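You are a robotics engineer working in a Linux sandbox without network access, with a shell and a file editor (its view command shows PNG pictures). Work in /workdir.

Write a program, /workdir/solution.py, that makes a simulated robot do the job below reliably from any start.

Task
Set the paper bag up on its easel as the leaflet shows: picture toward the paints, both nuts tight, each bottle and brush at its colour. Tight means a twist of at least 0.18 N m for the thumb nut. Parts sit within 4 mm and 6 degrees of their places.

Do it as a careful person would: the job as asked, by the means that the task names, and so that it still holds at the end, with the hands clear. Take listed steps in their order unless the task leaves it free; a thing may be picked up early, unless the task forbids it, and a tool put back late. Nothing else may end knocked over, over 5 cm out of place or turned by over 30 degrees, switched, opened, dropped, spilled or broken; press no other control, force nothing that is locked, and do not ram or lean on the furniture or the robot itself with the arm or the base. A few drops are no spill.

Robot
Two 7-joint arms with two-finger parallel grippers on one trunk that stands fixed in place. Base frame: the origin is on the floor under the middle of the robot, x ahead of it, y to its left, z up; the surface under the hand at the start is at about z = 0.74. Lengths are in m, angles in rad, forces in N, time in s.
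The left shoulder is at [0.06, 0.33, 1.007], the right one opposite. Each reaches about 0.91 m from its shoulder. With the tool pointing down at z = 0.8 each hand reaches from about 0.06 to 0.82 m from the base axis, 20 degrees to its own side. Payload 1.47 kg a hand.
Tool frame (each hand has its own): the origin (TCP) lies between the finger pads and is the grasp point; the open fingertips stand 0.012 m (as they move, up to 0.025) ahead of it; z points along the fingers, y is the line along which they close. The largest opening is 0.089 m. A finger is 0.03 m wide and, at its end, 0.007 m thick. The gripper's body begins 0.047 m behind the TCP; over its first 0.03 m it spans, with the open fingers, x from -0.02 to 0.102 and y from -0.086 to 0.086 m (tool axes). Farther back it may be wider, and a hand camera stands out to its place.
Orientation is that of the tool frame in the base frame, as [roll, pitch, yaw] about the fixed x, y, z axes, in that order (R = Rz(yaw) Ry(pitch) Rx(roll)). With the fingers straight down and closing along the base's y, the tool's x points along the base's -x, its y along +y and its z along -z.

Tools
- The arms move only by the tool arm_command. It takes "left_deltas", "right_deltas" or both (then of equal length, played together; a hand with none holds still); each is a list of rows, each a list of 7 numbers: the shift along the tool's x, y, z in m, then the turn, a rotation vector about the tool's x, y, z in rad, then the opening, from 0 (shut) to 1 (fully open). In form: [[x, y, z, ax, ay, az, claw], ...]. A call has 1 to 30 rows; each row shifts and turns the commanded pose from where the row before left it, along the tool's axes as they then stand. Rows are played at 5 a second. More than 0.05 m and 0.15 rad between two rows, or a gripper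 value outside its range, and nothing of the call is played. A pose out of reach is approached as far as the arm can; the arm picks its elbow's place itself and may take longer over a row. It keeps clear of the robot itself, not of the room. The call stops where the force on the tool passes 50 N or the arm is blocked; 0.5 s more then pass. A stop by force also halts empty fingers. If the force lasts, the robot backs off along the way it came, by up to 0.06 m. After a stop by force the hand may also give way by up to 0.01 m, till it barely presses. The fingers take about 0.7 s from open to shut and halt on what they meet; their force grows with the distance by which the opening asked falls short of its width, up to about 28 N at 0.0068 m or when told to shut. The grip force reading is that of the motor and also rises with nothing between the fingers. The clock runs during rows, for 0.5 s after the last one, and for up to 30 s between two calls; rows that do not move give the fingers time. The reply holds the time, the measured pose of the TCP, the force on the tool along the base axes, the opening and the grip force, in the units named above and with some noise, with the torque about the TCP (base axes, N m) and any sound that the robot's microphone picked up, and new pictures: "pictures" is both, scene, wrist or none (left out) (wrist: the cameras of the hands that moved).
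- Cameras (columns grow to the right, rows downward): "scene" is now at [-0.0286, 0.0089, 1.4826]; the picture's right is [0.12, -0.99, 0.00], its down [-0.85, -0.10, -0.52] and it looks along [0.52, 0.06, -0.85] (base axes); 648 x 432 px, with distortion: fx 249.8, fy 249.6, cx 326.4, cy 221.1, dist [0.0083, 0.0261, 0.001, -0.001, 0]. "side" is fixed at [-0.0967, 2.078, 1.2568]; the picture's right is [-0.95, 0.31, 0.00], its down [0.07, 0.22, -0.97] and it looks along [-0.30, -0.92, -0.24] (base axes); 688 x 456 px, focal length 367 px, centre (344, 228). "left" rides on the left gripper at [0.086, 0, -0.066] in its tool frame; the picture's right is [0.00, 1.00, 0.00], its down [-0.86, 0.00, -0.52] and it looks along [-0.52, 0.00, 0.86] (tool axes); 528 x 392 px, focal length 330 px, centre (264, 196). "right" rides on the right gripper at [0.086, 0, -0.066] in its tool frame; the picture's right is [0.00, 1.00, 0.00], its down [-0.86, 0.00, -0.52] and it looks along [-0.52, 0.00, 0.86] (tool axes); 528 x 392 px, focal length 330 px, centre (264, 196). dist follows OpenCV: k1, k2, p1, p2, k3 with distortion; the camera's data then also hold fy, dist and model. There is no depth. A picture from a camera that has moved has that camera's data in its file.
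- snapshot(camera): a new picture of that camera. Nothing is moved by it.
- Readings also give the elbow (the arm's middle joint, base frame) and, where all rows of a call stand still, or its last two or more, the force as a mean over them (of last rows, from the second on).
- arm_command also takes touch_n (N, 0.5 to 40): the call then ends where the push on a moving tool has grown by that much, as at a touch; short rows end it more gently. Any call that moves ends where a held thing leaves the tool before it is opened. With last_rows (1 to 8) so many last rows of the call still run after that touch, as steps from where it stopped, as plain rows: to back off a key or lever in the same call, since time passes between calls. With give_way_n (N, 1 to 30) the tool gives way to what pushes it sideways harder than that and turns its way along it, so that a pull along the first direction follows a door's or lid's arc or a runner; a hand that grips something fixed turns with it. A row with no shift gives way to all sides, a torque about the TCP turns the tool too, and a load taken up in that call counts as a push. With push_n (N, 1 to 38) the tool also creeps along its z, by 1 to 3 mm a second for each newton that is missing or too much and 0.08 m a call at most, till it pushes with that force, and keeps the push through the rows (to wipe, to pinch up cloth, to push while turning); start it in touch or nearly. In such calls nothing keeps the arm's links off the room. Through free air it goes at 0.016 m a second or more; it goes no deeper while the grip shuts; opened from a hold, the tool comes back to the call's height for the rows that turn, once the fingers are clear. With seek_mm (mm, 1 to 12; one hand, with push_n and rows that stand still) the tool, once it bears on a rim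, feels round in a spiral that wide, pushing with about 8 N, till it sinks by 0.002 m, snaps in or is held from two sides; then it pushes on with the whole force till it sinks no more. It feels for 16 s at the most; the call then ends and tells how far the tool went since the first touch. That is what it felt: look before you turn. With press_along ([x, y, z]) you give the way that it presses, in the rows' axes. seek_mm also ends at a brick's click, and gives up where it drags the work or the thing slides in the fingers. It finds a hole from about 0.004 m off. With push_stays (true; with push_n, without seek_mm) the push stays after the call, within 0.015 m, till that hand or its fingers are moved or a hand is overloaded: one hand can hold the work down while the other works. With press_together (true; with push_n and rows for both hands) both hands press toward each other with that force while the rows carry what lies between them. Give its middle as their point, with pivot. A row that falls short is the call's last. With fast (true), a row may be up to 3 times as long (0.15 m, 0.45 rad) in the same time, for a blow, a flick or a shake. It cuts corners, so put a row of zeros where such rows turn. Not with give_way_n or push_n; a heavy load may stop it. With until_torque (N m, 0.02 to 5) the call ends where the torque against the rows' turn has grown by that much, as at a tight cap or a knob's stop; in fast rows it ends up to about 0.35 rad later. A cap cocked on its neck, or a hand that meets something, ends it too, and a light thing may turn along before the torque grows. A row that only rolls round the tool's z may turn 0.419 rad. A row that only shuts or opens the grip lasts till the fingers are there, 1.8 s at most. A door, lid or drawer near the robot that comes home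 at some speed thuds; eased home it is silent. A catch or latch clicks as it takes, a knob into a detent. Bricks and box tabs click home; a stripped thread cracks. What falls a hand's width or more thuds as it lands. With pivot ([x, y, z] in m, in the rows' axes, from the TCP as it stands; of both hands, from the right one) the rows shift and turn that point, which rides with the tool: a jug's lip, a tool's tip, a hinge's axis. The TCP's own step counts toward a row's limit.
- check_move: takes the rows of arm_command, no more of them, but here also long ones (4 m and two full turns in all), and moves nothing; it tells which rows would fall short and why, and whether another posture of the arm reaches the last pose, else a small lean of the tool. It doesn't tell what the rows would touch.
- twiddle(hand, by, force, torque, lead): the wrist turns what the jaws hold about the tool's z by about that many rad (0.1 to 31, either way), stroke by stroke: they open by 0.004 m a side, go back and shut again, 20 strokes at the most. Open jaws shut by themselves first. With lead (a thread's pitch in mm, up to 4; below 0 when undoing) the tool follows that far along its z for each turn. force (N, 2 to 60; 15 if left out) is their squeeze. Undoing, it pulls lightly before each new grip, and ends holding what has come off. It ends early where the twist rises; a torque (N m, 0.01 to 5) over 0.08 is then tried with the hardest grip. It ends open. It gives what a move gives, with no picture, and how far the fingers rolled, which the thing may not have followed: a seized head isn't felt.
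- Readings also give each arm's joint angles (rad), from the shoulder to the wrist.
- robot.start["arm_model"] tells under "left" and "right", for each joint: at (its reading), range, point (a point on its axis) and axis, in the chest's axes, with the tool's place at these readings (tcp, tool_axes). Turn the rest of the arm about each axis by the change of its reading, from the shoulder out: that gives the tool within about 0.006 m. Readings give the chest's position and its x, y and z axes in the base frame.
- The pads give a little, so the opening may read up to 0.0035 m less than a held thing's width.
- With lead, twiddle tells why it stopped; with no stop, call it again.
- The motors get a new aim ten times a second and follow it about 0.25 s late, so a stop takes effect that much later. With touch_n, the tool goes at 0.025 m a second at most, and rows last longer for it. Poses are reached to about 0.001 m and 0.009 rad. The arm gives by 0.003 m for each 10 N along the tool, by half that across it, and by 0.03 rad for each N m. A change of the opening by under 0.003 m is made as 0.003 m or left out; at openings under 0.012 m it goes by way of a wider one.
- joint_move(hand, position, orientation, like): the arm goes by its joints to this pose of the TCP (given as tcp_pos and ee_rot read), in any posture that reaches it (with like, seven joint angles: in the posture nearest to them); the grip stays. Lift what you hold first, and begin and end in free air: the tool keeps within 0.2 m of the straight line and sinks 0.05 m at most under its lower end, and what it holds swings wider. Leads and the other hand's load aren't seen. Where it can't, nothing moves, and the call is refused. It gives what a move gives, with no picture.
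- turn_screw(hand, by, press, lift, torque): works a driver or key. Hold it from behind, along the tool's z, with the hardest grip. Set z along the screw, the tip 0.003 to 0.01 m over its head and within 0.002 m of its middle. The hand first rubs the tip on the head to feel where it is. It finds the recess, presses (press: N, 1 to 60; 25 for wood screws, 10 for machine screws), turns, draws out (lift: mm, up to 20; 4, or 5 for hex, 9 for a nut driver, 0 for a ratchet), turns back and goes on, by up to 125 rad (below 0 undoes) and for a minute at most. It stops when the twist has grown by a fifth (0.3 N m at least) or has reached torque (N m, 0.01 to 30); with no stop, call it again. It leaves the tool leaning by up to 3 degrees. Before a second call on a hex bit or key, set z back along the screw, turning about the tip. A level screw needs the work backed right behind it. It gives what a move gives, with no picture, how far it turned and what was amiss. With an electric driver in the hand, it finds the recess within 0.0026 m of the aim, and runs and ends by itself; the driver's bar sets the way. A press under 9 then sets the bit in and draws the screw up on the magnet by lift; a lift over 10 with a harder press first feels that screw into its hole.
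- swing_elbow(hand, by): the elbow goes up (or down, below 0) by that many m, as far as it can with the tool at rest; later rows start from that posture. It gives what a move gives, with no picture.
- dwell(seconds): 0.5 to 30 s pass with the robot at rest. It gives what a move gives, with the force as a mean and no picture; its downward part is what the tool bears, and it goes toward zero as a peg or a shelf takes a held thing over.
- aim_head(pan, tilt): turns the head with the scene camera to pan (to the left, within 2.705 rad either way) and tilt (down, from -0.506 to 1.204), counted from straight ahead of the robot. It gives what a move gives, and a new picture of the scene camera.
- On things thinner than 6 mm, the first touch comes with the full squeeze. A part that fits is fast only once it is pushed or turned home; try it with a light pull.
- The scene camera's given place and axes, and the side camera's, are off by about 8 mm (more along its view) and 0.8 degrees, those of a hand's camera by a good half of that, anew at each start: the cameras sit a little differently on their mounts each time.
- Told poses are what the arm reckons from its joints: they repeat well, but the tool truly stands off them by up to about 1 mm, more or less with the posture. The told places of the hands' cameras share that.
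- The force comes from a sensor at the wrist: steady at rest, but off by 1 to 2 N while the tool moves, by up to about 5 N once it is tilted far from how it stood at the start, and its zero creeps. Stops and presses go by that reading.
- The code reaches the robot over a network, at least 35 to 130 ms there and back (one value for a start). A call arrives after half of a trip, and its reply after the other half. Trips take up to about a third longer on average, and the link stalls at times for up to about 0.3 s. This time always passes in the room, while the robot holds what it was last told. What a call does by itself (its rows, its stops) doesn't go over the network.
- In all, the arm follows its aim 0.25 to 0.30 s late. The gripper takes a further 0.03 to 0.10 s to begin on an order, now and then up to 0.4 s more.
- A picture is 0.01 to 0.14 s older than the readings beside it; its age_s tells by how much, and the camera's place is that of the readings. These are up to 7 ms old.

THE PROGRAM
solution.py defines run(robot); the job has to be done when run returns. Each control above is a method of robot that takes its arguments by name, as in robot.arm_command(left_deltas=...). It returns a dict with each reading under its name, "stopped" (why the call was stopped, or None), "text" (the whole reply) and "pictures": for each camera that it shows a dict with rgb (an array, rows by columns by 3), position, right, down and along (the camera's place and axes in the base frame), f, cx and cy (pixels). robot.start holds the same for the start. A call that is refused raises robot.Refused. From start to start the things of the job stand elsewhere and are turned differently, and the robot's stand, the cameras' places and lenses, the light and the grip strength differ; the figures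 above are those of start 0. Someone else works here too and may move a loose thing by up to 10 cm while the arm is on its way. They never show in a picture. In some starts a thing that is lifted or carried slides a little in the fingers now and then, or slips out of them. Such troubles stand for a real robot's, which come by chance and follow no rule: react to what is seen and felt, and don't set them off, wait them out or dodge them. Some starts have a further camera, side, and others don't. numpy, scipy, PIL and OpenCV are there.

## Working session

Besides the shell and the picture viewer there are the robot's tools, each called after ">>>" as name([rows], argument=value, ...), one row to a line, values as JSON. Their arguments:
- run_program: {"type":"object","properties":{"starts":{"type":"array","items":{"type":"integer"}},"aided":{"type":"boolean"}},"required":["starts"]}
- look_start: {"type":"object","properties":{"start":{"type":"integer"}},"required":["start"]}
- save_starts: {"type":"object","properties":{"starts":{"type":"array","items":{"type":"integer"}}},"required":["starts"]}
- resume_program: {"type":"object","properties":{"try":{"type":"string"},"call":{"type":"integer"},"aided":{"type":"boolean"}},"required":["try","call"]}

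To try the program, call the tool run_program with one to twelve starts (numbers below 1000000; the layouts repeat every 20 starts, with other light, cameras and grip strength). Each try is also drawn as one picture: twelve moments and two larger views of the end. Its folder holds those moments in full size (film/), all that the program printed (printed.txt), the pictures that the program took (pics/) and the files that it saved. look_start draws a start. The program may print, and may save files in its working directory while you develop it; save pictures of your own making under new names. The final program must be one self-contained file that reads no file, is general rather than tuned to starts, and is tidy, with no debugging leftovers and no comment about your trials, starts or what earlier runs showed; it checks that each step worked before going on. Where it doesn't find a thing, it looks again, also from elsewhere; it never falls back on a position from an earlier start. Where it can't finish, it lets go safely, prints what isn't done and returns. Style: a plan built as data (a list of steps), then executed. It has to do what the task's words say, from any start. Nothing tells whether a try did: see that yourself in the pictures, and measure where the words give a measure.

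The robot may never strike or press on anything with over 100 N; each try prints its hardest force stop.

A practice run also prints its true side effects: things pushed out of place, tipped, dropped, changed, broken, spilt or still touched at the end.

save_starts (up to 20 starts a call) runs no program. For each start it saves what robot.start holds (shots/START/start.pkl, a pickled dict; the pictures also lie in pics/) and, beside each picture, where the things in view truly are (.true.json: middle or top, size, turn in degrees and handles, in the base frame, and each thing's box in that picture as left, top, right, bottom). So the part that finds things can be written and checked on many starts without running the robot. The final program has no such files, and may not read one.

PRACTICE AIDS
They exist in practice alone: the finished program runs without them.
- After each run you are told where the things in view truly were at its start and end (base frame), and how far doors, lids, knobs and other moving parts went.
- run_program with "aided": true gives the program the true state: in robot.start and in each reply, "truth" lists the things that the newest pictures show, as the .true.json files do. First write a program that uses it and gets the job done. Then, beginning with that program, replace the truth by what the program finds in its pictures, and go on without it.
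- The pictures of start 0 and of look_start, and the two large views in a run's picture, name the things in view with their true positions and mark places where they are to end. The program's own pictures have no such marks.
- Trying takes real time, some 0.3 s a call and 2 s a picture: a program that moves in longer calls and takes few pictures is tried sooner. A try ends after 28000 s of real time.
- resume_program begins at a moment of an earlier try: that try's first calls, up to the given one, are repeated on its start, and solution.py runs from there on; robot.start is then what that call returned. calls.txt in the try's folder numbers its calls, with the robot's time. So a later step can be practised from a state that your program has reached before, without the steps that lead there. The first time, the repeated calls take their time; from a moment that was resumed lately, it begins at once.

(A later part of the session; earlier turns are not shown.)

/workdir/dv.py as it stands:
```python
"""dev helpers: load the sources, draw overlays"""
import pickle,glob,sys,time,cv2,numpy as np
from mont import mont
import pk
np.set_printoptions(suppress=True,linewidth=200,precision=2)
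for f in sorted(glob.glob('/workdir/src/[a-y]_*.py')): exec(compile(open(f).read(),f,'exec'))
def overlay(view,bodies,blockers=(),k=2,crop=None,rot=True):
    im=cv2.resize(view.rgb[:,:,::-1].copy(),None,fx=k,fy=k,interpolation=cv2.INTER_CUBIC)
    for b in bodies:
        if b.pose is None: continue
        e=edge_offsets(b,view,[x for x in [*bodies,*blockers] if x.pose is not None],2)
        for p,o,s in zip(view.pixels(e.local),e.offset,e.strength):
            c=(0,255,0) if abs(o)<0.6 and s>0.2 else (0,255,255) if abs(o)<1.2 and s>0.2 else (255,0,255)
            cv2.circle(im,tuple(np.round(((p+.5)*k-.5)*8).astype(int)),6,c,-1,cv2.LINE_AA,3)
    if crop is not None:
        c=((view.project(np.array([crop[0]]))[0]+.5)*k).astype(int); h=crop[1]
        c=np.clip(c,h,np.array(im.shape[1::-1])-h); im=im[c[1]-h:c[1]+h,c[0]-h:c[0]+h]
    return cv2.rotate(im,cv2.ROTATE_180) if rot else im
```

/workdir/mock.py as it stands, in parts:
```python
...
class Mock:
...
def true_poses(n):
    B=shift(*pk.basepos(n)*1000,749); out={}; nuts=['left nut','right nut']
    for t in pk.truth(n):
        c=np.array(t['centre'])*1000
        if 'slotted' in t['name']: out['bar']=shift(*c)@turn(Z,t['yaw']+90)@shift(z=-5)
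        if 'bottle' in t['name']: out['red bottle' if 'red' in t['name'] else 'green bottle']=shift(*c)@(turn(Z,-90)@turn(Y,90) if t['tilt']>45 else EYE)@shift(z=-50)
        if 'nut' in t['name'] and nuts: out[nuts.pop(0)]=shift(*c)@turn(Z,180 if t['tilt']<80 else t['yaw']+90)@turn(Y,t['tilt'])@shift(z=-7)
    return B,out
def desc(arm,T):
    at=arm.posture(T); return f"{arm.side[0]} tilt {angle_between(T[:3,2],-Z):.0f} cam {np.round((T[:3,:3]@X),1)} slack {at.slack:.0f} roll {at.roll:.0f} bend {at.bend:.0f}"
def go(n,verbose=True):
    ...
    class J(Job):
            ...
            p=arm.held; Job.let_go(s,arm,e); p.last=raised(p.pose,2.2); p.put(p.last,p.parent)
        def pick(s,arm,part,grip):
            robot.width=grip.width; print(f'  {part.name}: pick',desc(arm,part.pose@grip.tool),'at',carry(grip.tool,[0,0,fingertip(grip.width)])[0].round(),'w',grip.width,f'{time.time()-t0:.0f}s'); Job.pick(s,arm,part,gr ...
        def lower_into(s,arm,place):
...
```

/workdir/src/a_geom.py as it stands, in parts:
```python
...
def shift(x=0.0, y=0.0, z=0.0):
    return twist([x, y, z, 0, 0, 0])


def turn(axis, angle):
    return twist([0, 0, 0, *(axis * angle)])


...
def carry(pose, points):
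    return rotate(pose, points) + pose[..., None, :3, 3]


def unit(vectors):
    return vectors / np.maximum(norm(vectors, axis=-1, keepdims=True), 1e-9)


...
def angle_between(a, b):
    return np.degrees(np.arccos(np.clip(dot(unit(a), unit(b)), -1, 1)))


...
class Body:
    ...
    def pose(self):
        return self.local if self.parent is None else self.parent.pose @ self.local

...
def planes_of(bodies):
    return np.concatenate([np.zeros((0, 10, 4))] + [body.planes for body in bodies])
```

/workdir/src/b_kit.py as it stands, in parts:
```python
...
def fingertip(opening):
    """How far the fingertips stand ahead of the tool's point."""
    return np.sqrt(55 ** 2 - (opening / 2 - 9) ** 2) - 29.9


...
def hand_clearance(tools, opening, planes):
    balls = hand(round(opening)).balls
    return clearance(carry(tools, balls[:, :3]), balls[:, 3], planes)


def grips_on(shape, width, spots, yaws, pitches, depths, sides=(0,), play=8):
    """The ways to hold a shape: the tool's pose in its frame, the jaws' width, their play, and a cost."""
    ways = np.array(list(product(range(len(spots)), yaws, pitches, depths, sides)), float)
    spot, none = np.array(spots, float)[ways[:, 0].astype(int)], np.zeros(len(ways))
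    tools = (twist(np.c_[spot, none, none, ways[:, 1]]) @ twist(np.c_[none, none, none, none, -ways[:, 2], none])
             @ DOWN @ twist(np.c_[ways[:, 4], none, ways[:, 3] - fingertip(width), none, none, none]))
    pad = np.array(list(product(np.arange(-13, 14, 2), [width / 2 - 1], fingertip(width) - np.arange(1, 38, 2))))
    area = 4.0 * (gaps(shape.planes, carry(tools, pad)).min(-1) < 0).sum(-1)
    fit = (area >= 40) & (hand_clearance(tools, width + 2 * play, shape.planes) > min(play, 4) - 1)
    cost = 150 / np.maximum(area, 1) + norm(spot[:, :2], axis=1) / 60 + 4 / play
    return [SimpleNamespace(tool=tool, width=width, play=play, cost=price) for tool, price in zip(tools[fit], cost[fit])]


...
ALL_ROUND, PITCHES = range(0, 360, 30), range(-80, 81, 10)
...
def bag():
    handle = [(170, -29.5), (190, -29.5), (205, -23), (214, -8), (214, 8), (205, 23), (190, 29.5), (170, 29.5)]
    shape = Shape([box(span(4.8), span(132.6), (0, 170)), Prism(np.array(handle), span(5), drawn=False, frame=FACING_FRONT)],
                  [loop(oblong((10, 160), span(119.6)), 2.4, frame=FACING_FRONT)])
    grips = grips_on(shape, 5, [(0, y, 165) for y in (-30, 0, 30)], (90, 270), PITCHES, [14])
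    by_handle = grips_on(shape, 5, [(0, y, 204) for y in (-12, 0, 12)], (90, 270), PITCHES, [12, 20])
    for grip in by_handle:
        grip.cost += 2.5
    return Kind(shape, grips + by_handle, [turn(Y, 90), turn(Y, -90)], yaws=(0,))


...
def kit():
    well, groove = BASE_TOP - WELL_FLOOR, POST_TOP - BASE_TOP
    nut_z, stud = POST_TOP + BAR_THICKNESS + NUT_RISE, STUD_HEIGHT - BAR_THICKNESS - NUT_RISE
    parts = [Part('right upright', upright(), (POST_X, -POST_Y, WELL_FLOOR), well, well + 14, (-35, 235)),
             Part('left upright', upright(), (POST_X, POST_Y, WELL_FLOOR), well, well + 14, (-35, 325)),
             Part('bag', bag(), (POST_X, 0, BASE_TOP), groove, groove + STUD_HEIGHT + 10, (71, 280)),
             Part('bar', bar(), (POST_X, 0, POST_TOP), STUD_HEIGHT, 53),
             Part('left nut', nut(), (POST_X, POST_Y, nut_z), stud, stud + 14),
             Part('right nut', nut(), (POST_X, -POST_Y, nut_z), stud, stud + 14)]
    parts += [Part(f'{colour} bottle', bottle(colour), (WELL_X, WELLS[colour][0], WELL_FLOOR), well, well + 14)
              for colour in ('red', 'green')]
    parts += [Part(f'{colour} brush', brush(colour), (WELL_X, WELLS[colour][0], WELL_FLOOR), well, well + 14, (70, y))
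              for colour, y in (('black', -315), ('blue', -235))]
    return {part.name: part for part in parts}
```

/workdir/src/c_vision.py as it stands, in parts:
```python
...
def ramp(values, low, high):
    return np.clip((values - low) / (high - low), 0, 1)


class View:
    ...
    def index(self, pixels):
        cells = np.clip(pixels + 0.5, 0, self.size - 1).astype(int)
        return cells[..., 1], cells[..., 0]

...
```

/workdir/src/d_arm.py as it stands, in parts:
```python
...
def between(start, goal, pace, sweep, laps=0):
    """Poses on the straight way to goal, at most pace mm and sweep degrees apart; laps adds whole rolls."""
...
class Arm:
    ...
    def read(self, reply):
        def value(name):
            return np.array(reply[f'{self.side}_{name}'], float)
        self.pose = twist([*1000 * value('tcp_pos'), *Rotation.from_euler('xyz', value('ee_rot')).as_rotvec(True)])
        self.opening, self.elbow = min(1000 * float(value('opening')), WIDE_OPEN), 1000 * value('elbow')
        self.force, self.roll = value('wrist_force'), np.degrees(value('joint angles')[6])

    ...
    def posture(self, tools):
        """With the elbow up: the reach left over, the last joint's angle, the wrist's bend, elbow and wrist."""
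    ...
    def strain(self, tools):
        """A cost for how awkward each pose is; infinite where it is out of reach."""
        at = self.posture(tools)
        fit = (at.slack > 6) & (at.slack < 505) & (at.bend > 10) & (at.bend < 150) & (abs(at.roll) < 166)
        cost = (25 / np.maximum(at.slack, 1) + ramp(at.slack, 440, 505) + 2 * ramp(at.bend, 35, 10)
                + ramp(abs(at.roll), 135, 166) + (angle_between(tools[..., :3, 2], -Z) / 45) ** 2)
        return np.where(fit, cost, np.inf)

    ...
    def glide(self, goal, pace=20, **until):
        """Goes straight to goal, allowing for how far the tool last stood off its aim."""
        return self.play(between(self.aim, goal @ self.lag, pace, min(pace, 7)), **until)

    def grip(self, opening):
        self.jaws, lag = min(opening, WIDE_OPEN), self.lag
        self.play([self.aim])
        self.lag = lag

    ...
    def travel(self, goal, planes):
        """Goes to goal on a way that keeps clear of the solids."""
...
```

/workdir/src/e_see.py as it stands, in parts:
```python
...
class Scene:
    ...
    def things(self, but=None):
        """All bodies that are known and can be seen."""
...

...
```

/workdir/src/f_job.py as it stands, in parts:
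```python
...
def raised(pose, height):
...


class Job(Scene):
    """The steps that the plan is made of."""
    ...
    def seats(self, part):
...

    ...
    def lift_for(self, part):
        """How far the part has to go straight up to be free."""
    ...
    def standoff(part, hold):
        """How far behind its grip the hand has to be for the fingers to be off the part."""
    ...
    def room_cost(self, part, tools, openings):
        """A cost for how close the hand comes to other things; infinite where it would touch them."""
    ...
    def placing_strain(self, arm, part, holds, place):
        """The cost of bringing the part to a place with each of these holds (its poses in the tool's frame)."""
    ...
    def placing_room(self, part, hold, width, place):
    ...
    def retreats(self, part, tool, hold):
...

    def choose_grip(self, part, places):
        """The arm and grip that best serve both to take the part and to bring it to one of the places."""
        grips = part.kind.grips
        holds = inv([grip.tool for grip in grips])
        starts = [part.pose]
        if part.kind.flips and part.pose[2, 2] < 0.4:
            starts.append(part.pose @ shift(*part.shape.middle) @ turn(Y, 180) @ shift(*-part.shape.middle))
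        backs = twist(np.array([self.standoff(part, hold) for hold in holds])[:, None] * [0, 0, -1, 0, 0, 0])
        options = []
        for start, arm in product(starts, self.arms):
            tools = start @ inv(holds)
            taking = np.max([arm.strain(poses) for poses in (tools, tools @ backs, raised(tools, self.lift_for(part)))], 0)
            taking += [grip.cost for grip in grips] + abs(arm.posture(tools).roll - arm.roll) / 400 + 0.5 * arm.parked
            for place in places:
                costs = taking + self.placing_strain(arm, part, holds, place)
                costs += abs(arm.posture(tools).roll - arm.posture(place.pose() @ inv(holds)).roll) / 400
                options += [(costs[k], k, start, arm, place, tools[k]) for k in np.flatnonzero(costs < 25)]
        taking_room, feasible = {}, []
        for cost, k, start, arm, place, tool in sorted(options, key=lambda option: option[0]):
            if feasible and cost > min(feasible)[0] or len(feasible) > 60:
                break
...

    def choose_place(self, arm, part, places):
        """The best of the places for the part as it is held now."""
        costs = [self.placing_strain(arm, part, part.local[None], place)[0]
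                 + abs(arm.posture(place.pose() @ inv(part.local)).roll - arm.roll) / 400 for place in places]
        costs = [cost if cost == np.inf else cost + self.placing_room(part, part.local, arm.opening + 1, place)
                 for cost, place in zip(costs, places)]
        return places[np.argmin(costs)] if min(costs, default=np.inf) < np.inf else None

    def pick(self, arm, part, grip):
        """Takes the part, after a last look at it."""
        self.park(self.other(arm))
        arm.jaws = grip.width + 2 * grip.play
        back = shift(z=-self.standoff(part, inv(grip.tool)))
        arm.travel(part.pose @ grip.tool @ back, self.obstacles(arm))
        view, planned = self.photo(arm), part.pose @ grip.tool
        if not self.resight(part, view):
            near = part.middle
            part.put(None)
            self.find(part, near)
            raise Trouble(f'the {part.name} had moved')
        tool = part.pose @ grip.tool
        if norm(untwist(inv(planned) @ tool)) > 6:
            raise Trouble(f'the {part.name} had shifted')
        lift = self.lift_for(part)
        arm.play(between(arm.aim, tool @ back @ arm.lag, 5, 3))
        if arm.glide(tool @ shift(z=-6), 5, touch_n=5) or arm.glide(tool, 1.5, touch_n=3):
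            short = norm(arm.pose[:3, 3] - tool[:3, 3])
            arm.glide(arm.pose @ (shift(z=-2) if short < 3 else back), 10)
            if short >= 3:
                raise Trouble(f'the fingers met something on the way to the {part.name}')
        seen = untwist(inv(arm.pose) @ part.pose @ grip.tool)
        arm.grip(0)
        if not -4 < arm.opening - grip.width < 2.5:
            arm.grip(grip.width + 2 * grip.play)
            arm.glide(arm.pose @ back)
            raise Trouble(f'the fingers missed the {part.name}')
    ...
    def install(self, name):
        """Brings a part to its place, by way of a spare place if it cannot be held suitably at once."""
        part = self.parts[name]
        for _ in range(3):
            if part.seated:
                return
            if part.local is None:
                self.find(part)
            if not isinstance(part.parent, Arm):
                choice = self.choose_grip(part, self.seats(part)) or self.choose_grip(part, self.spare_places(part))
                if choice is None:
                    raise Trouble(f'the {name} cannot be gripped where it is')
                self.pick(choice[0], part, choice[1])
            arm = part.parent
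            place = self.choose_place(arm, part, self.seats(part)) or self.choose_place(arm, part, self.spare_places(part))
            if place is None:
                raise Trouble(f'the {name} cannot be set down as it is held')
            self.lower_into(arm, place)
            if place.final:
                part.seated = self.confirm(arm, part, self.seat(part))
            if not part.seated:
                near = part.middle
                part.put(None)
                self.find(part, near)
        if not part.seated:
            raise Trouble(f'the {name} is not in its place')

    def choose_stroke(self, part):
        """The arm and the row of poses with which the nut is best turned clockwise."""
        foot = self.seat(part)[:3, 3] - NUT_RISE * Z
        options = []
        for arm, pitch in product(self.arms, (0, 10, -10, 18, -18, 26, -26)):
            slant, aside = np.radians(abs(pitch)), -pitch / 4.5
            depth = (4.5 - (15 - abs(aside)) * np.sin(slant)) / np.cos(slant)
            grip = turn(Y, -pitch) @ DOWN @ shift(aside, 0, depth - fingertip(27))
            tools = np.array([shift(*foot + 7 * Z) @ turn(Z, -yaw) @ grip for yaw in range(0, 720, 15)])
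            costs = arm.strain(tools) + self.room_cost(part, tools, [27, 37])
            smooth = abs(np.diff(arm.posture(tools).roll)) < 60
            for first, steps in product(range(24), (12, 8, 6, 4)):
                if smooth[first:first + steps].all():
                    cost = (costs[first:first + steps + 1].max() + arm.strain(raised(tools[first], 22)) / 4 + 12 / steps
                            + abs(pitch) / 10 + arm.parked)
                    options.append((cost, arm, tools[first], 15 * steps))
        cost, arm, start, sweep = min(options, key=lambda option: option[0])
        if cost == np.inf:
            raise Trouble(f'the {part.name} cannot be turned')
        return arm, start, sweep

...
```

View /workdir/start0/pics/000_scene.png

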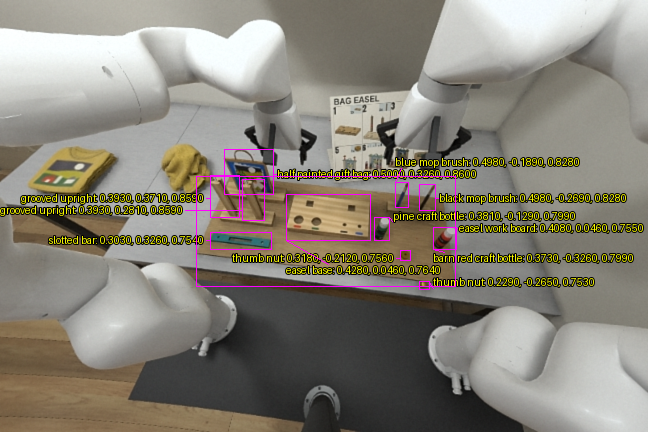

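```bash
cd /workdir; python - <<'E'
import re
p='src/b_kit.py'; s=open(p).read()
s=s.replace("cost = 150 / np.maximum(area, 1) + norm(spot[:, :2], axis=1) / 60 + 4 / play","cost = 120 / area.clip(1, 200) + norm(spot[:, :2], axis=1) / 60 + abs(ways[:, 4]) / 20 + 4 / play")
open(p,'w').write(s)
p='src/d_arm.py'; s=open(p).read()
s=s.replace("""        cost = (25 / np.maximum(at.slack, 1) + ramp(at.slack, 440, 505) + 2 * ramp(at.bend, 35, 10)
                + ramp(abs(at.roll), 135, 166) + (angle_between(tools[..., :3, 2], -Z) / 45) ** 2)""","""        tilt = angle_between(tools[..., :3, 2], -Z)
        cost = (25 / np.maximum(at.slack, 1) + ramp(at.slack, 440, 505) + 2 * ramp(at.bend, 35, 10)
                + ramp(abs(at.roll), 135, 166) + ramp(self.sign * tools[..., 1, 3], 0, -300) + tilt / 80 + (tilt / 55) ** 2)""")
open(p,'w').write(s)
p='src/f_job.py'; s=open(p).read()
s=s.replace("+ 0.5 * arm.parked","+ 0.15 * arm.parked").replace("abs(pitch) / 10 + arm.parked","abs(pitch) / 10 + 0.3 * arm.parked")
open(p,'w').write(s)
E
cat > t4.py <<'E'
from mock import *
n=int(sys.argv[1]); robot=Mock(n); B,poses=true_poses(n)
s=Job(robot); s.base.put(B); s.board.put(B); s.keep_out=s.keep_out[1:]
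for p in s.parts.values():
    if p.rack is not None: p.put(B@p.rack)
    elif p.name in poses: p.put(poses[p.name])
for k in('left upright','right upright'): s.parts[k].put(B@s.parts[k].place,s.base)
part=s.parts['bag']; place=s.seats(part)[0]
for arm in s.arms:
  for g in part.kind.grips:
    t=part.pose@g.tool; hold=inv(g.tool); pt=place.pose()@g.tool
    sl=[arm.posture(x).slack for x in (t,t@shift(z=-55),raised(t,35),pt,raised(pt,place.clear+5))]
    if min(sl)>-5:
        st=[float(arm.strain(x)) for x in (t,t@shift(z=-55),raised(t,35),pt,raised(pt,place.clear+5))]
        others=planes_of([x for x in s.things(part) if x is not s.board])
        print(desc(arm,t),carry(g.tool,[0,0,fingertip(5)])[0].round(),np.round(sl),np.round(st,1),hand_clearance(t[None],21,others).round(1),hand_clearance(pt[None],12,others).round(1))
E
OMP_NUM_THREADS=1 python t4.py 7
```

```text
l tilt 60 cam [-0.  -0.5  0.9] slack 18 roll -111 bend 88 [ -0. -12. 158.] [18.  7. 15. 40. -3.] [3.3 5.6 3.6 2.7 inf] [60.] [-12.]
l tilt 60 cam [ 0.   0.5 -0.9] slack 18 roll 69 bend 88 [ -0. -12. 158.] [18.  7. 15. 40. -3.] [3.3 5.6 3.6 2.7 inf] [60.] [-12.]
l tilt 70 cam [-0.  -0.3  0.9] slack 9 roll -113 bend 96 [ -0.  17. 160.] [ 9. -5.  8. 51. 17.] [5.2 inf 5.5 3.  4. ] [60.] [-3.3]
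l tilt 60 cam [-0.  -0.5  0.9] slack 13 roll -111 bend 92 [ -0.  18. 158.] [13. -0. 10. 46.  3.] [3.9 inf 4.5 2.5 inf] [60.] [-2.6]
l tilt 60 cam [ 0.   0.5 -0.9] slack 13 roll 69 bend 92 [ -0.  18. 158.] [13. -0. 10. 46.  3.] [3.9 inf 4.5 2.5 inf] [60.] [-2.6]
l tilt 70 cam [ 0.   0.3 -0.9] slack 9 roll 67 bend 96 [ -0.  17. 160.] [ 9. -5.  8. 51. 17.] [5.2 inf 5.5 3.  4. ] [60.] [-3.3]
l tilt 80 cam [-0.  -0.2  1. ] slack 15 roll -113 bend 97 [ -0. -24. 202.] [15.  3. 14. 45. 13.] [4.8 inf 4.9 3.9 5.2] [60.] [2.3]
l tilt 80 cam [-0.  -0.2  1. ] slack 16 roll -114 bend 97 [ -0. -32. 201.] [16.  5. 15. 43. 12.] [4.7 inf 4.7 3.9 5.4] [60.] [-5.6]
l tilt 70 cam [-0.  -0.3  0.9] slack 16 roll -111 bend 93 [ -0. -23. 200.] [16.  4. 13. 41. -1.] [4.  inf 4.4 3.3 inf] [60.] [10.3]
l tilt 70 cam [-0.  -0.3  0.9] slack 18 roll -111 bend 92 [ -0. -31. 197.] [18.  6. 15. 39. -2.] [3.9 6.6 4.2 3.3 inf] [60.] [6.3]
l tilt 70 cam [ 0.   0.3 -0.9] slack 16 roll 69 bend 93 [ -0. -23. 200.] [16.  4. 13. 41. -1.] [4.  inf 4.4 3.3 inf] [60.] [-0.4]
l tilt 70 cam [ 0.   0.3 -0.9] slack 18 roll 69 bend 92 [ -0. -31. 197.] [18.  6. 15. 39. -2.] [3.9 6.6 4.2 3.3 inf] [60.] [-7.9]
l tilt 80 cam [ 0.   0.2 -1. ] slack 15 roll 67 bend 97 [ -0. -24. 202.] [15.  3. 14. 45. 13.] [4.8 inf 4.9 3.9 5.2] [60.] [-10.6]
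l tilt 80 cam [-0.  -0.2  1. ] slack 12 roll -113 bend 99 [ -0. -12. 202.] [12. -0. 12. 47. 15.] [5.2 inf 5.3 3.8 4.9] [60.] [2.3]
l tilt 80 cam [-0.  -0.2  1. ] slack 14 roll -113 bend 98 [ -0. -20. 201.] [14.  2. 13. 45. 14.] [4.9 inf 5.  3.8 5.1] [60.] [0.9]
l tilt 70 cam [-0.  -0.3  0.9] slack 14 roll -111 bend 95 [ -0. -11. 200.] [14.  1. 11. 43.  1.] [4.3 inf 4.7 3.2 inf] [60.] [15.5]
l tilt 70 cam [-0.  -0.3  0.9] slack 15 roll -111 bend 94 [ -0. -19. 197.] [15.  3. 13. 42.  1.] [4.1 inf 4.4 3.3 inf] [60.] [10.2]
l tilt 70 cam [ 0.   0.3 -0.9] slack 14 roll 69 bend 95 [ -0. -11. 200.] [14.  1. 11. 43.  1.] [4.3 inf 4.7 3.2 inf] [60.] [7.7]
l tilt 70 cam [ 0.   0.3 -0.9] slack 15 roll 69 bend 94 [ -0. -19. 197.] [15.  3. 13. 42.  1.] [4.1 inf 4.4 3.3 inf] [60.] [2.2]
l tilt 80 cam [ 0.   0.2 -1. ] slack 12 roll 67 bend 99 [ -0. -12. 202.] [12. -0. 12. 47. 15.] [5.2 inf 5.3 3.8 4.9] [60.] [1.]
l tilt 80 cam [ 0.   0.2 -1. ] slack 14 roll 67 bend 98 [ -0. -20. 201.] [14.  2. 13. 45. 14.] [4.9 inf 5.  3.8 5.1] [60.] [-6.8]
l tilt 80 cam [-0.  -0.2  1. ] slack 10 roll -112 bend 100 [ -0.   0. 202.] [10. -4.  9. 49. 17.] [5.7 inf 5.9 3.7 4.7] [60.] [2.3]
l tilt 80 cam [-0.  -0.2  1. ] slack 11 roll -112 bend 99 [ -0.  -8. 201.] [11. -2. 11. 48. 16.] [5.3 inf 5.4 3.8 4.8] [60.] [0.9]
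l tilt 70 cam [-0.  -0.3  0.9] slack 12 roll -110 bend 96 [ -0.   1. 200.] [12. -2.  9. 46.  3.] [4.7 inf 5.3 3.1 inf] [60.] [12.9]
l tilt 70 cam [-0.  -0.3  0.9] slack 13 roll -111 bend 95 [ -0.  -7. 197.] [13.  0. 11. 44.  3.] [4.4 inf 4.9 3.2 inf] [60.] [12.7]
l tilt 70 cam [ 0.   0.3 -0.9] slack 12 roll 70 bend 96 [ -0.   1. 200.] [12. -2.  9. 46.  3.] [4.7 inf 5.3 3.1 inf] [60.] [12.9]
l tilt 70 cam [ 0.   0.3 -0.9] slack 13 roll 69 bend 95 [ -0.  -7. 197.] [13.  0. 11. 44.  3.] [4.4 inf 4.9 3.2 inf] [60.] [12.1]
l tilt 80 cam [ 0.   0.2 -1. ] slack 10 roll 68 bend 100 [ -0.   0. 202.] [10. -4.  9. 49. 17.] [5.7 inf 5.9 3.7 4.7] [60.] [2.3]
l tilt 80 cam [ 0.   0.2 -1. ] slack 11 roll 68 bend 99 [ -0.  -8. 201.] [11. -2. 11. 48. 16.] [5.3 inf 5.4 3.8 4.8] [60.] [0.9]
```

```bash
cd /workdir; python - <<'E'
p='src/f_job.py'; s=open(p).read()
old=s[s.index("    def choose_grip(self"):s.index("    def choose_place(self")]
new='''    def approach(self, arm, part, grip, tool):
        """The cost of the best way in to a grip, and the pose that it starts from, in the grip's frame."""
        opening = grip.width + 2 * grip.play
        best, there = (np.inf, None), self.room_cost(part, tool[None], [opening, grip.width])[0]
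        for extra, back in enumerate(self.retreats(part, tool, inv(grip.tool)) if there < np.inf else []):
            way = between(tool, back, 15, 9)
            if hand_clearance(inv(tool @ inv(grip.tool)) @ way, opening, part.shape.planes).min() > 1:
                cost = max(there, self.room_cost(part, way, [opening]).max()) + arm.strain(back) / 4 + extra
                best = min(best, (cost, inv(tool) @ back), key=lambda each: each[0])
        return best

    def choose_grip(self, part, places):
        """The arm, grip and way in that best serve both to take the part and to bring it to one of the places."""
        grips = part.kind.grips
        holds = inv([grip.tool for grip in grips])
        starts = [part.pose]
        if part.kind.flips and part.pose[2, 2] < 0.4:
            starts.append(part.pose @ shift(*part.shape.middle) @ turn(Y, 180) @ shift(*-part.shape.middle))
        options = []
        for start, arm in product(starts, self.arms):
            tools = start @ inv(holds)
            rolls = arm.posture(tools).roll
            taking = np.maximum(arm.strain(tools), arm.strain(raised(tools, self.lift_for(part))))
            taking += [grip.cost for grip in grips] + abs(rolls - arm.roll) / 400 + 0.15 * arm.parked
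            for place in places:
                costs = taking + self.placing_strain(arm, part, holds, place)
                costs += abs(rolls - arm.posture(place.pose() @ inv(holds)).roll) / 400
                options += [(costs[k], k, start, arm, place, tools[k]) for k in np.flatnonzero(costs < 25)]
        ways_in, feasible = {}, []
        for cost, k, start, arm, place, tool in sorted(options, key=lambda option: option[0]):
            if feasible and cost + 0.3 > min(feasible)[0] or len(feasible) > 40:
                break
            key = k, id(start), arm
            ways_in[key] = ways_in.get(key) or self.approach(arm, part, grips[k], tool)
            cost += ways_in[key][0]
            if cost < np.inf:
                cost += self.placing_room(part, holds[k], grips[k].width, place)
            if cost < np.inf:
                feasible.append((cost, len(feasible), start, arm, grips[k], ways_in[key][1]))
        if not feasible:
            return None
        part.put(min(feasible)[2])
        return min(feasible)[3:]

'''
s=s.replace(old,new)
s=s.replace("def pick(self, arm, part, grip):","def pick(self, part, arm, grip, back):")
s=s.replace("        back = shift(z=-self.standoff(part, inv(grip.tool)))\n        arm.travel(part.pose","        arm.travel(part.pose")
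s=s.replace("if arm.glide(tool @ shift(z=-6), 5, touch_n=5) or","if arm.glide(tool @ shift(*6 * unit(back[:3, 3])), 5, touch_n=5) or")
s=s.replace("arm.glide(arm.pose @ (shift(z=-2) if short < 3 else back), 10)","arm.glide(arm.pose @ (shift(*2 * unit(back[:3, 3])) if short < 3 else back), 10)")
s=s.replace("self.pick(choice[0], part, choice[1])","self.pick(part, *choice)")
open(p,'w').write(s)
p='src/b_kit.py'; s=open(p).read()
s=s.replace("(90, 270), PITCHES, [12, 20])","(90, 270), range(-80, 81, 5), [12, 20])")
open(p,'w').write(s)
p='mock.py'; s=open(p).read()
s=s.replace("def pick(s,arm,part,grip):","def pick(s,part,arm,grip,back):").replace("Job.pick(s,arm,part,grip)","Job.pick(s,part,arm,grip,back)").replace("'w',grip.width,","'w',grip.width,'back',back[:3,3].round(),")
open(p,'w').write(s)
E
(OMP_NUM_THREADS=1 python mock.py 1 7 3 > /tmp/m1.txt 2>&1 &) ; OMP_NUM_THREADS=1 python mock.py 1 0 8 > /tmp/m2.txt 2>&1; sleep 20; cat /tmp/m1.txt /tmp/m2.txt
```

```text
=== start 7 [ 0.68 -0.05]
  right upright: pick r tilt 40 cam [-0.  -0.8 -0.6] slack 37 roll 98 bend 49 at [ 0. 12. 96.] w 24 back [  0.   0. -85.] 1s
      place r tilt 40 cam [-0.  -0.8 -0.6] slack 59 roll 77 bend 68 final  1.1
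  left upright: pick l tilt 20 cam [ 0.9 -0.   0.3] slack 200 roll 9 bend 33 at [  6.  -0. 158.] w 24 back [  0.   0. -67.] 1s
      place l tilt 20 cam [ 0.9 -0.   0.3] slack 48 roll 33 bend 57 final  0.1
  bag: pick l tilt 75 cam [ 0.   0.3 -1. ] slack 12 roll 68 bend 97 at [ -0.  -7. 199.] w 5 back [-74.   0. -20.] 1s
      place l tilt 75 cam [-0.   0.3 -1. ] slack 11 roll 93 bend 78 final HIDDEN 0.9
      watch r tilt 18 cam [-0.8  0.5 -0.3] slack 107 roll -122 bend 59 along [ 0.7 -0.3 -0.7]
  bar: pick l tilt 40 cam [-0.1  0.8 -0.6] slack 184 roll 47 bend 56 at [ -0. -56.  12.] w 28 back [  0.   0. -55.] 2s
      place l tilt 40 cam [-0.   0.8 -0.6] slack 17 roll 98 bend 77 final  2.7
  left nut: pick r tilt 20 cam [0.  0.9 0.3] slack 218 roll -113 bend 40 at [-0. -0.  7.] w 27 back [  0.   0. -55.] 2s
      place r tilt 20 cam [0.8 0.5 0.3] slack 34 roll -2 bend 61 final  0.8
      stroke l tilt 26 cam [0.9 0.2 0.4] slack 50 roll 54 bend 58 90
  right nut: pick r tilt 10 cam [0.5 0.9 0.2] slack 226 roll -82 bend 32 at [-0. -0.  4.] w 27 back [ -0.  -0. -55.] 4s
      place r tilt 10 cam [0.9 0.5 0.2] slack 38 roll -14 bend 72 final  0.8
      stroke r tilt 10 cam [0.5 0.9 0.2] slack 33 roll -47 bend 74 90
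  red bottle: pick r tilt 10 cam [ 1.  -0.   0.2] slack 132 roll -5 bend 42 at [ 2. -0. 81.] w 25.5 back [  0.   0. -55.] 5s
      place r tilt 10 cam [0.9 0.5 0.2] slack 63 roll 3 bend 56 final  0.5
  green bottle: pick r tilt 10 cam [-0.9  0.5 -0.2] slack 124 roll -135 bend 46 at [ 1. -1. 81.] w 25.5 back [ -0.   0. -55.] 7s
      place r tilt 10 cam [-0.9  0.5 -0.2] slack 69 roll -114 bend 61 final  0.6
  black brush: pick r tilt 20 cam [-0.5  0.8 -0.3] slack 72 roll -106 bend 53 at [ 2. -3. 91.] w 12 back [  0.   0. -72.] 7s
      place r tilt 20 cam [-0.8  0.5 -0.3] slack 136 roll -111 bend 48 final  0.2
  blue brush: pick r tilt 20 cam [0.5 0.8 0.3] slack 72 roll -74 bend 54 at [ 1.  1. 96.] w 12 back [  0.   0. -66.] 8s
      place r tilt 20 cam [0.5 0.8 0.3] slack 160 roll -62 bend 43 final  0.5
The easel is set up.
start 7 robot time 779 calls 402 cpu 8
=== start 3 [0.53 0.05]
  right upright: pick l tilt 0 cam [-0. -1.  0.] slack 249 roll -84 bend 57 at [  0.   0. 157.] w 24 back [  0.   0. -68.] 0s
      place l tilt 0 cam [-0. -1.  0.] slack 66 roll -55 bend 75 final  0.1
  left upright: pick l tilt 0 cam [ 1. -0.  0.] slack 249 roll -5 bend 57 at [  0.   0. 157.] w 24 back [  0.   0. -68.] 0s
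      place l tilt 0 cam [ 1. -0. -0.] slack 132 roll 23 bend 68 final  0.2
  bag: pick l tilt 10 cam [ 0.   1.  -0.2] slack 155 roll 81 bend 62 at [ -0.  -2. 151.] w 5 back [  0.   0. -77.] 0s
      place l tilt 10 cam [ 0.   1.  -0.2] slack 31 roll 117 bend 95 final  0.2
  bar: pick l tilt 0 cam [-0.  1.  0.] slack 126 roll 89 bend 46 at [-10.   0.   2.] w 8 back [ -0.   0. -55.] 2s
      place l tilt 0 cam [0. 1. 0.] slack 227 roll 135 bend 37 SPARE  0.3
  bar: pick l tilt 0 cam [-0.  1.  0.] slack 235 roll 136 bend 35 at [0. 0. 2.] w 28 back [  0.   0. -55.] 2s
      place l tilt 0 cam [0. 1. 0.] slack 79 roll 119 bend 79 final  0.5
  left nut: pick l tilt 37 cam [ 0.8 -0.   0.6] slack 151 roll 116 bend 43 at [0. 0. 7.] w 27 back [  0.   0. -55.] 2s
      place l tilt 10 cam [ 0.   1.  -0.2] slack 132 roll 105 bend 69 final  0.6
      stroke l tilt 0 cam [-0.3  1.   0. ] slack 127 roll 128 bend 70 180
  right nut: pick r tilt 10 cam [-0.5  0.9  0.2] slack 379 roll -136 bend 33 at [ 0. -0.  4.] w 27 back [  0.   0. -55.] 4s
      place r tilt 10 cam [0.  1.  0.2] slack 103 roll -65 bend 70 final  0.8
      stroke r tilt 0 cam [-1.   0.3  0. ] slack 90 roll -134 bend 73 180
  red bottle: pick r tilt 10 cam [-0.5  0.9 -0.2] slack 315 roll -92 bend 40 at [ 1. -1. 81.] w 25.5 back [  0.   0. -55.] 6s
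      place r tilt 10 cam [-1.  -0.  -0.2] slack 96 roll -125 bend 56 final  0.4
  green bottle: pick r tilt 10 cam [-0.9  0.5 -0.2] slack 310 roll -116 bend 36 at [ 1. -1. 81.] w 25.5 back [ -0.  -0. -55.] 6s
      place r tilt 10 cam [-1.   0.  -0.2] slack 140 roll -128 bend 50 final  0.4
  black brush: pick r tilt 10 cam [-0.9  0.5 -0.2] slack 208 roll -135 bend 40 at [ 2. -1. 90.] w 12 back [  0.   0. -73.] 7s
      place r tilt 10 cam [-1.   0.  -0.2] slack 200 roll -136 bend 46 final  0.5
  blue brush: pick r tilt 10 cam [-0.9  0.5 -0.2] slack 188 roll -126 bend 43 at [ 1. -0. 96.] w 12 back [  0.   0. -67.] 8s
      place r tilt 10 cam [-0.5  0.9 -0.2] slack 184 roll -78 bend 58 final  1.2
The easel is set up.
start 3 robot time 696 calls 314 cpu 8
=== start 0 [0.43 0.05]
  right upright: pick l tilt 0 cam [-0. -1.  0.] slack 335 roll -82 bend 58 at [  0.   0. 157.] w 24 back [  0.   0. -68.] 1s
      place l tilt 0 cam [-0. -1. -0.] slack 139 roll -48 bend 68 final  0.1
  left upright: pick l tilt 0 cam [ 1. -0.  0.] slack 336 roll -7 bend 58 at [  0.   0. 157.] w 24 back [  0.   0. -68.] 1s
      place l tilt 0 cam [ 1. -0. -0.] slack 213 roll 28 bend 64 final  0.2
  bag: pick l tilt 0 cam [0. 1. 0.] slack 248 roll 91 bend 56 at [  0.   0. 151.] w 5 back [  0.   0. -76.] 1s
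      place l tilt 0 cam [ 0.  1. -0.] slack 73 roll 125 bend 96 final  0.1
  bar: pick l tilt 0 cam [0. 1. 0.] slack 481 roll 91 bend 25 at [0. 0. 2.] w 28 back [  0.   0. -55.] 1s
      place l tilt 0 cam [ 0.  1. -0.] slack 152 roll 125 bend 74 final  0.5
  left nut: pick l tilt 0 cam [ 1. -0.  0.] slack 124 roll 65 bend 46 at [0. 0. 2.] w 27 back [  0.   0. -55.] 2s
      place l tilt 0 cam [ 0.9  0.5 -0. ] slack 194 roll 58 bend 70 final  0.8
      stroke l tilt 0 cam [-0.3  1.   0. ] slack 207 roll 133 bend 66 180
  right nut: pick l tilt 30 cam [0.9 0.1 0.5] slack 103 roll 117 bend 55 at [ 4.  0. 13.] w 27 back [  0.  -0. -55.] 5s
      place l tilt 60 cam [-0.5  0.  -0.9] slack 276 roll -69 bend 47 final  1.0
      stroke l tilt 0 cam [-0.  1.  0.] slack 133 roll 132 bend 70 180
  red bottle: pick r tilt 10 cam [-0.5  0.9 -0.2] slack 413 roll -104 bend 39 at [ 1. -1. 81.] w 25.5 back [  0.   0. -55.] 6s
      place r tilt 10 cam [-1.  -0.  -0.2] slack 151 roll -116 bend 51 final  0.4
  green bottle: pick r tilt 10 cam [-0.9  0.5 -0.2] slack 351 roll -103 bend 38 at [ 1. -1. 81.] w 25.5 back [  0.   0. -55.] 8s
      place r tilt 10 cam [-1.   0.  -0.2] slack 199 roll -119 bend 47 final  0.4
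  black brush: pick r tilt 10 cam [-0.5  0.9 -0.2] slack 282 roll -98 bend 42 at [ 1. -2. 90.] w 12 back [  0.   0. -73.] 8s
      place r tilt 10 cam [-1.  -0.  -0.2] slack 268 roll -126 bend 44 final  0.5
  blue brush: pick r tilt 10 cam [-0.9  0.5 -0.2] slack 279 roll -120 bend 39 at [ 1. -0. 96.] w 12 back [  0.   0. -67.] 9s
      place r tilt 10 cam [-0.5  0.9 -0.2] slack 254 roll -70 bend 57 final  1.2
The easel is set up.
start 0 robot time 676 calls 302 cpu 9
=== start 8 [ 0.63 -0.05]
  right upright: pick r tilt 20 cam [0.  0.9 0.3] slack 25 roll -56 bend 64 at [  0.   6. 158.] w 24 back [  0.   0. -67.] 0s
      place r tilt 20 cam [0.  0.9 0.3] slack 76 roll -85 bend 69 final  0.1
  left upright: pick l tilt 10 cam [ 1.  -0.   0.2] slack 203 roll 8 bend 46 at [  3.  -0. 157.] w 24 back [  0.   0. -68.] 0s
      place l tilt 10 cam [ 1.  -0.   0.2] slack 51 roll 30 bend 67 final  0.1
  bag: pick l tilt 60 cam [ 0.   0.5 -0.9] slack 59 roll 64 bend 86 at [ -0. -10. 198.] w 5 back [ -0.   0. -66.] 1s
      place l tilt 60 cam [ 0.   0.5 -0.9] slack 24 roll 100 bend 77 final HIDDEN 0.4
      watch r tilt 18 cam [-0.8  0.5 -0.3] slack 146 roll -119 bend 56 along [ 0.7 -0.3 -0.7]
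  bar: pick r tilt 10 cam [-0.   1.   0.2] slack 200 roll -66 bend 32 at [0. 0. 5.] w 28 back [ -0.   0. -55.] 1s
      place r tilt 10 cam [0.  1.  0.2] slack 22 roll -70 bend 85 final  0.5
  left nut: pick r tilt 6 cam [ 1.  -0.  -0.1] slack 324 roll 5 bend 35 at [ 5.  0. 12.] w 27 back [  0.   0. -55.] 2s
      place r tilt 50 cam [-0.6  0.3 -0.8] slack 74 roll -84 bend 65 final  0.9
      stroke l tilt 10 cam [0.9 0.5 0.2] slack 29 roll 62 bend 77 120
  right nut: pick r tilt 10 cam [0.  1.  0.2] slack 282 roll -122 bend 36 at [-0. -1.  4.] w 27 back [ -0.   0. -55.] 3s
      place r tilt 10 cam [0.5 0.9 0.2] slack 70 roll -46 bend 70 final  0.8
      stroke r tilt 0 cam [-0.9  0.5  0. ] slack 45 roll -131 bend 80 180
  red bottle: pick r tilt 10 cam [-0.5  0.9 -0.2] slack 266 roll -112 bend 38 at [ 1. -1. 81.] w 25.5 back [  0.   0. -55.] 5s
      place r tilt 10 cam [-1.  -0.  -0.2] slack 95 roll -139 bend 54 final  0.4
  green bottle: pick r tilt 10 cam [-0.9  0.5 -0.2] slack 205 roll -132 bend 39 at [ 1. -1. 81.] w 25.5 back [  0.   0. -55.] 6s
      place r tilt 10 cam [-0.9  0.5 -0.2] slack 110 roll -111 bend 56 final  0.6
  black brush: pick r tilt 10 cam [-0.5  0.9 -0.2] slack 101 roll -115 bend 53 at [ 1. -2. 90.] w 12 back [  0.   0. -73.] 7s
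      place r tilt 10 cam [-0.9  0.5 -0.2] slack 155 roll -119 bend 52 final  0.7
  blue brush: pick r tilt 10 cam [0.5 0.9 0.2] slack 101 roll -65 bend 53 at [ 1.  2. 90.] w 12 back [ -0.   0. -73.] 8s
      place r tilt 10 cam [0.  1.  0.2] slack 156 roll -82 bend 55 final  1.5
The easel is set up.
start 8 robot time 704 calls 328 cpu 8
```

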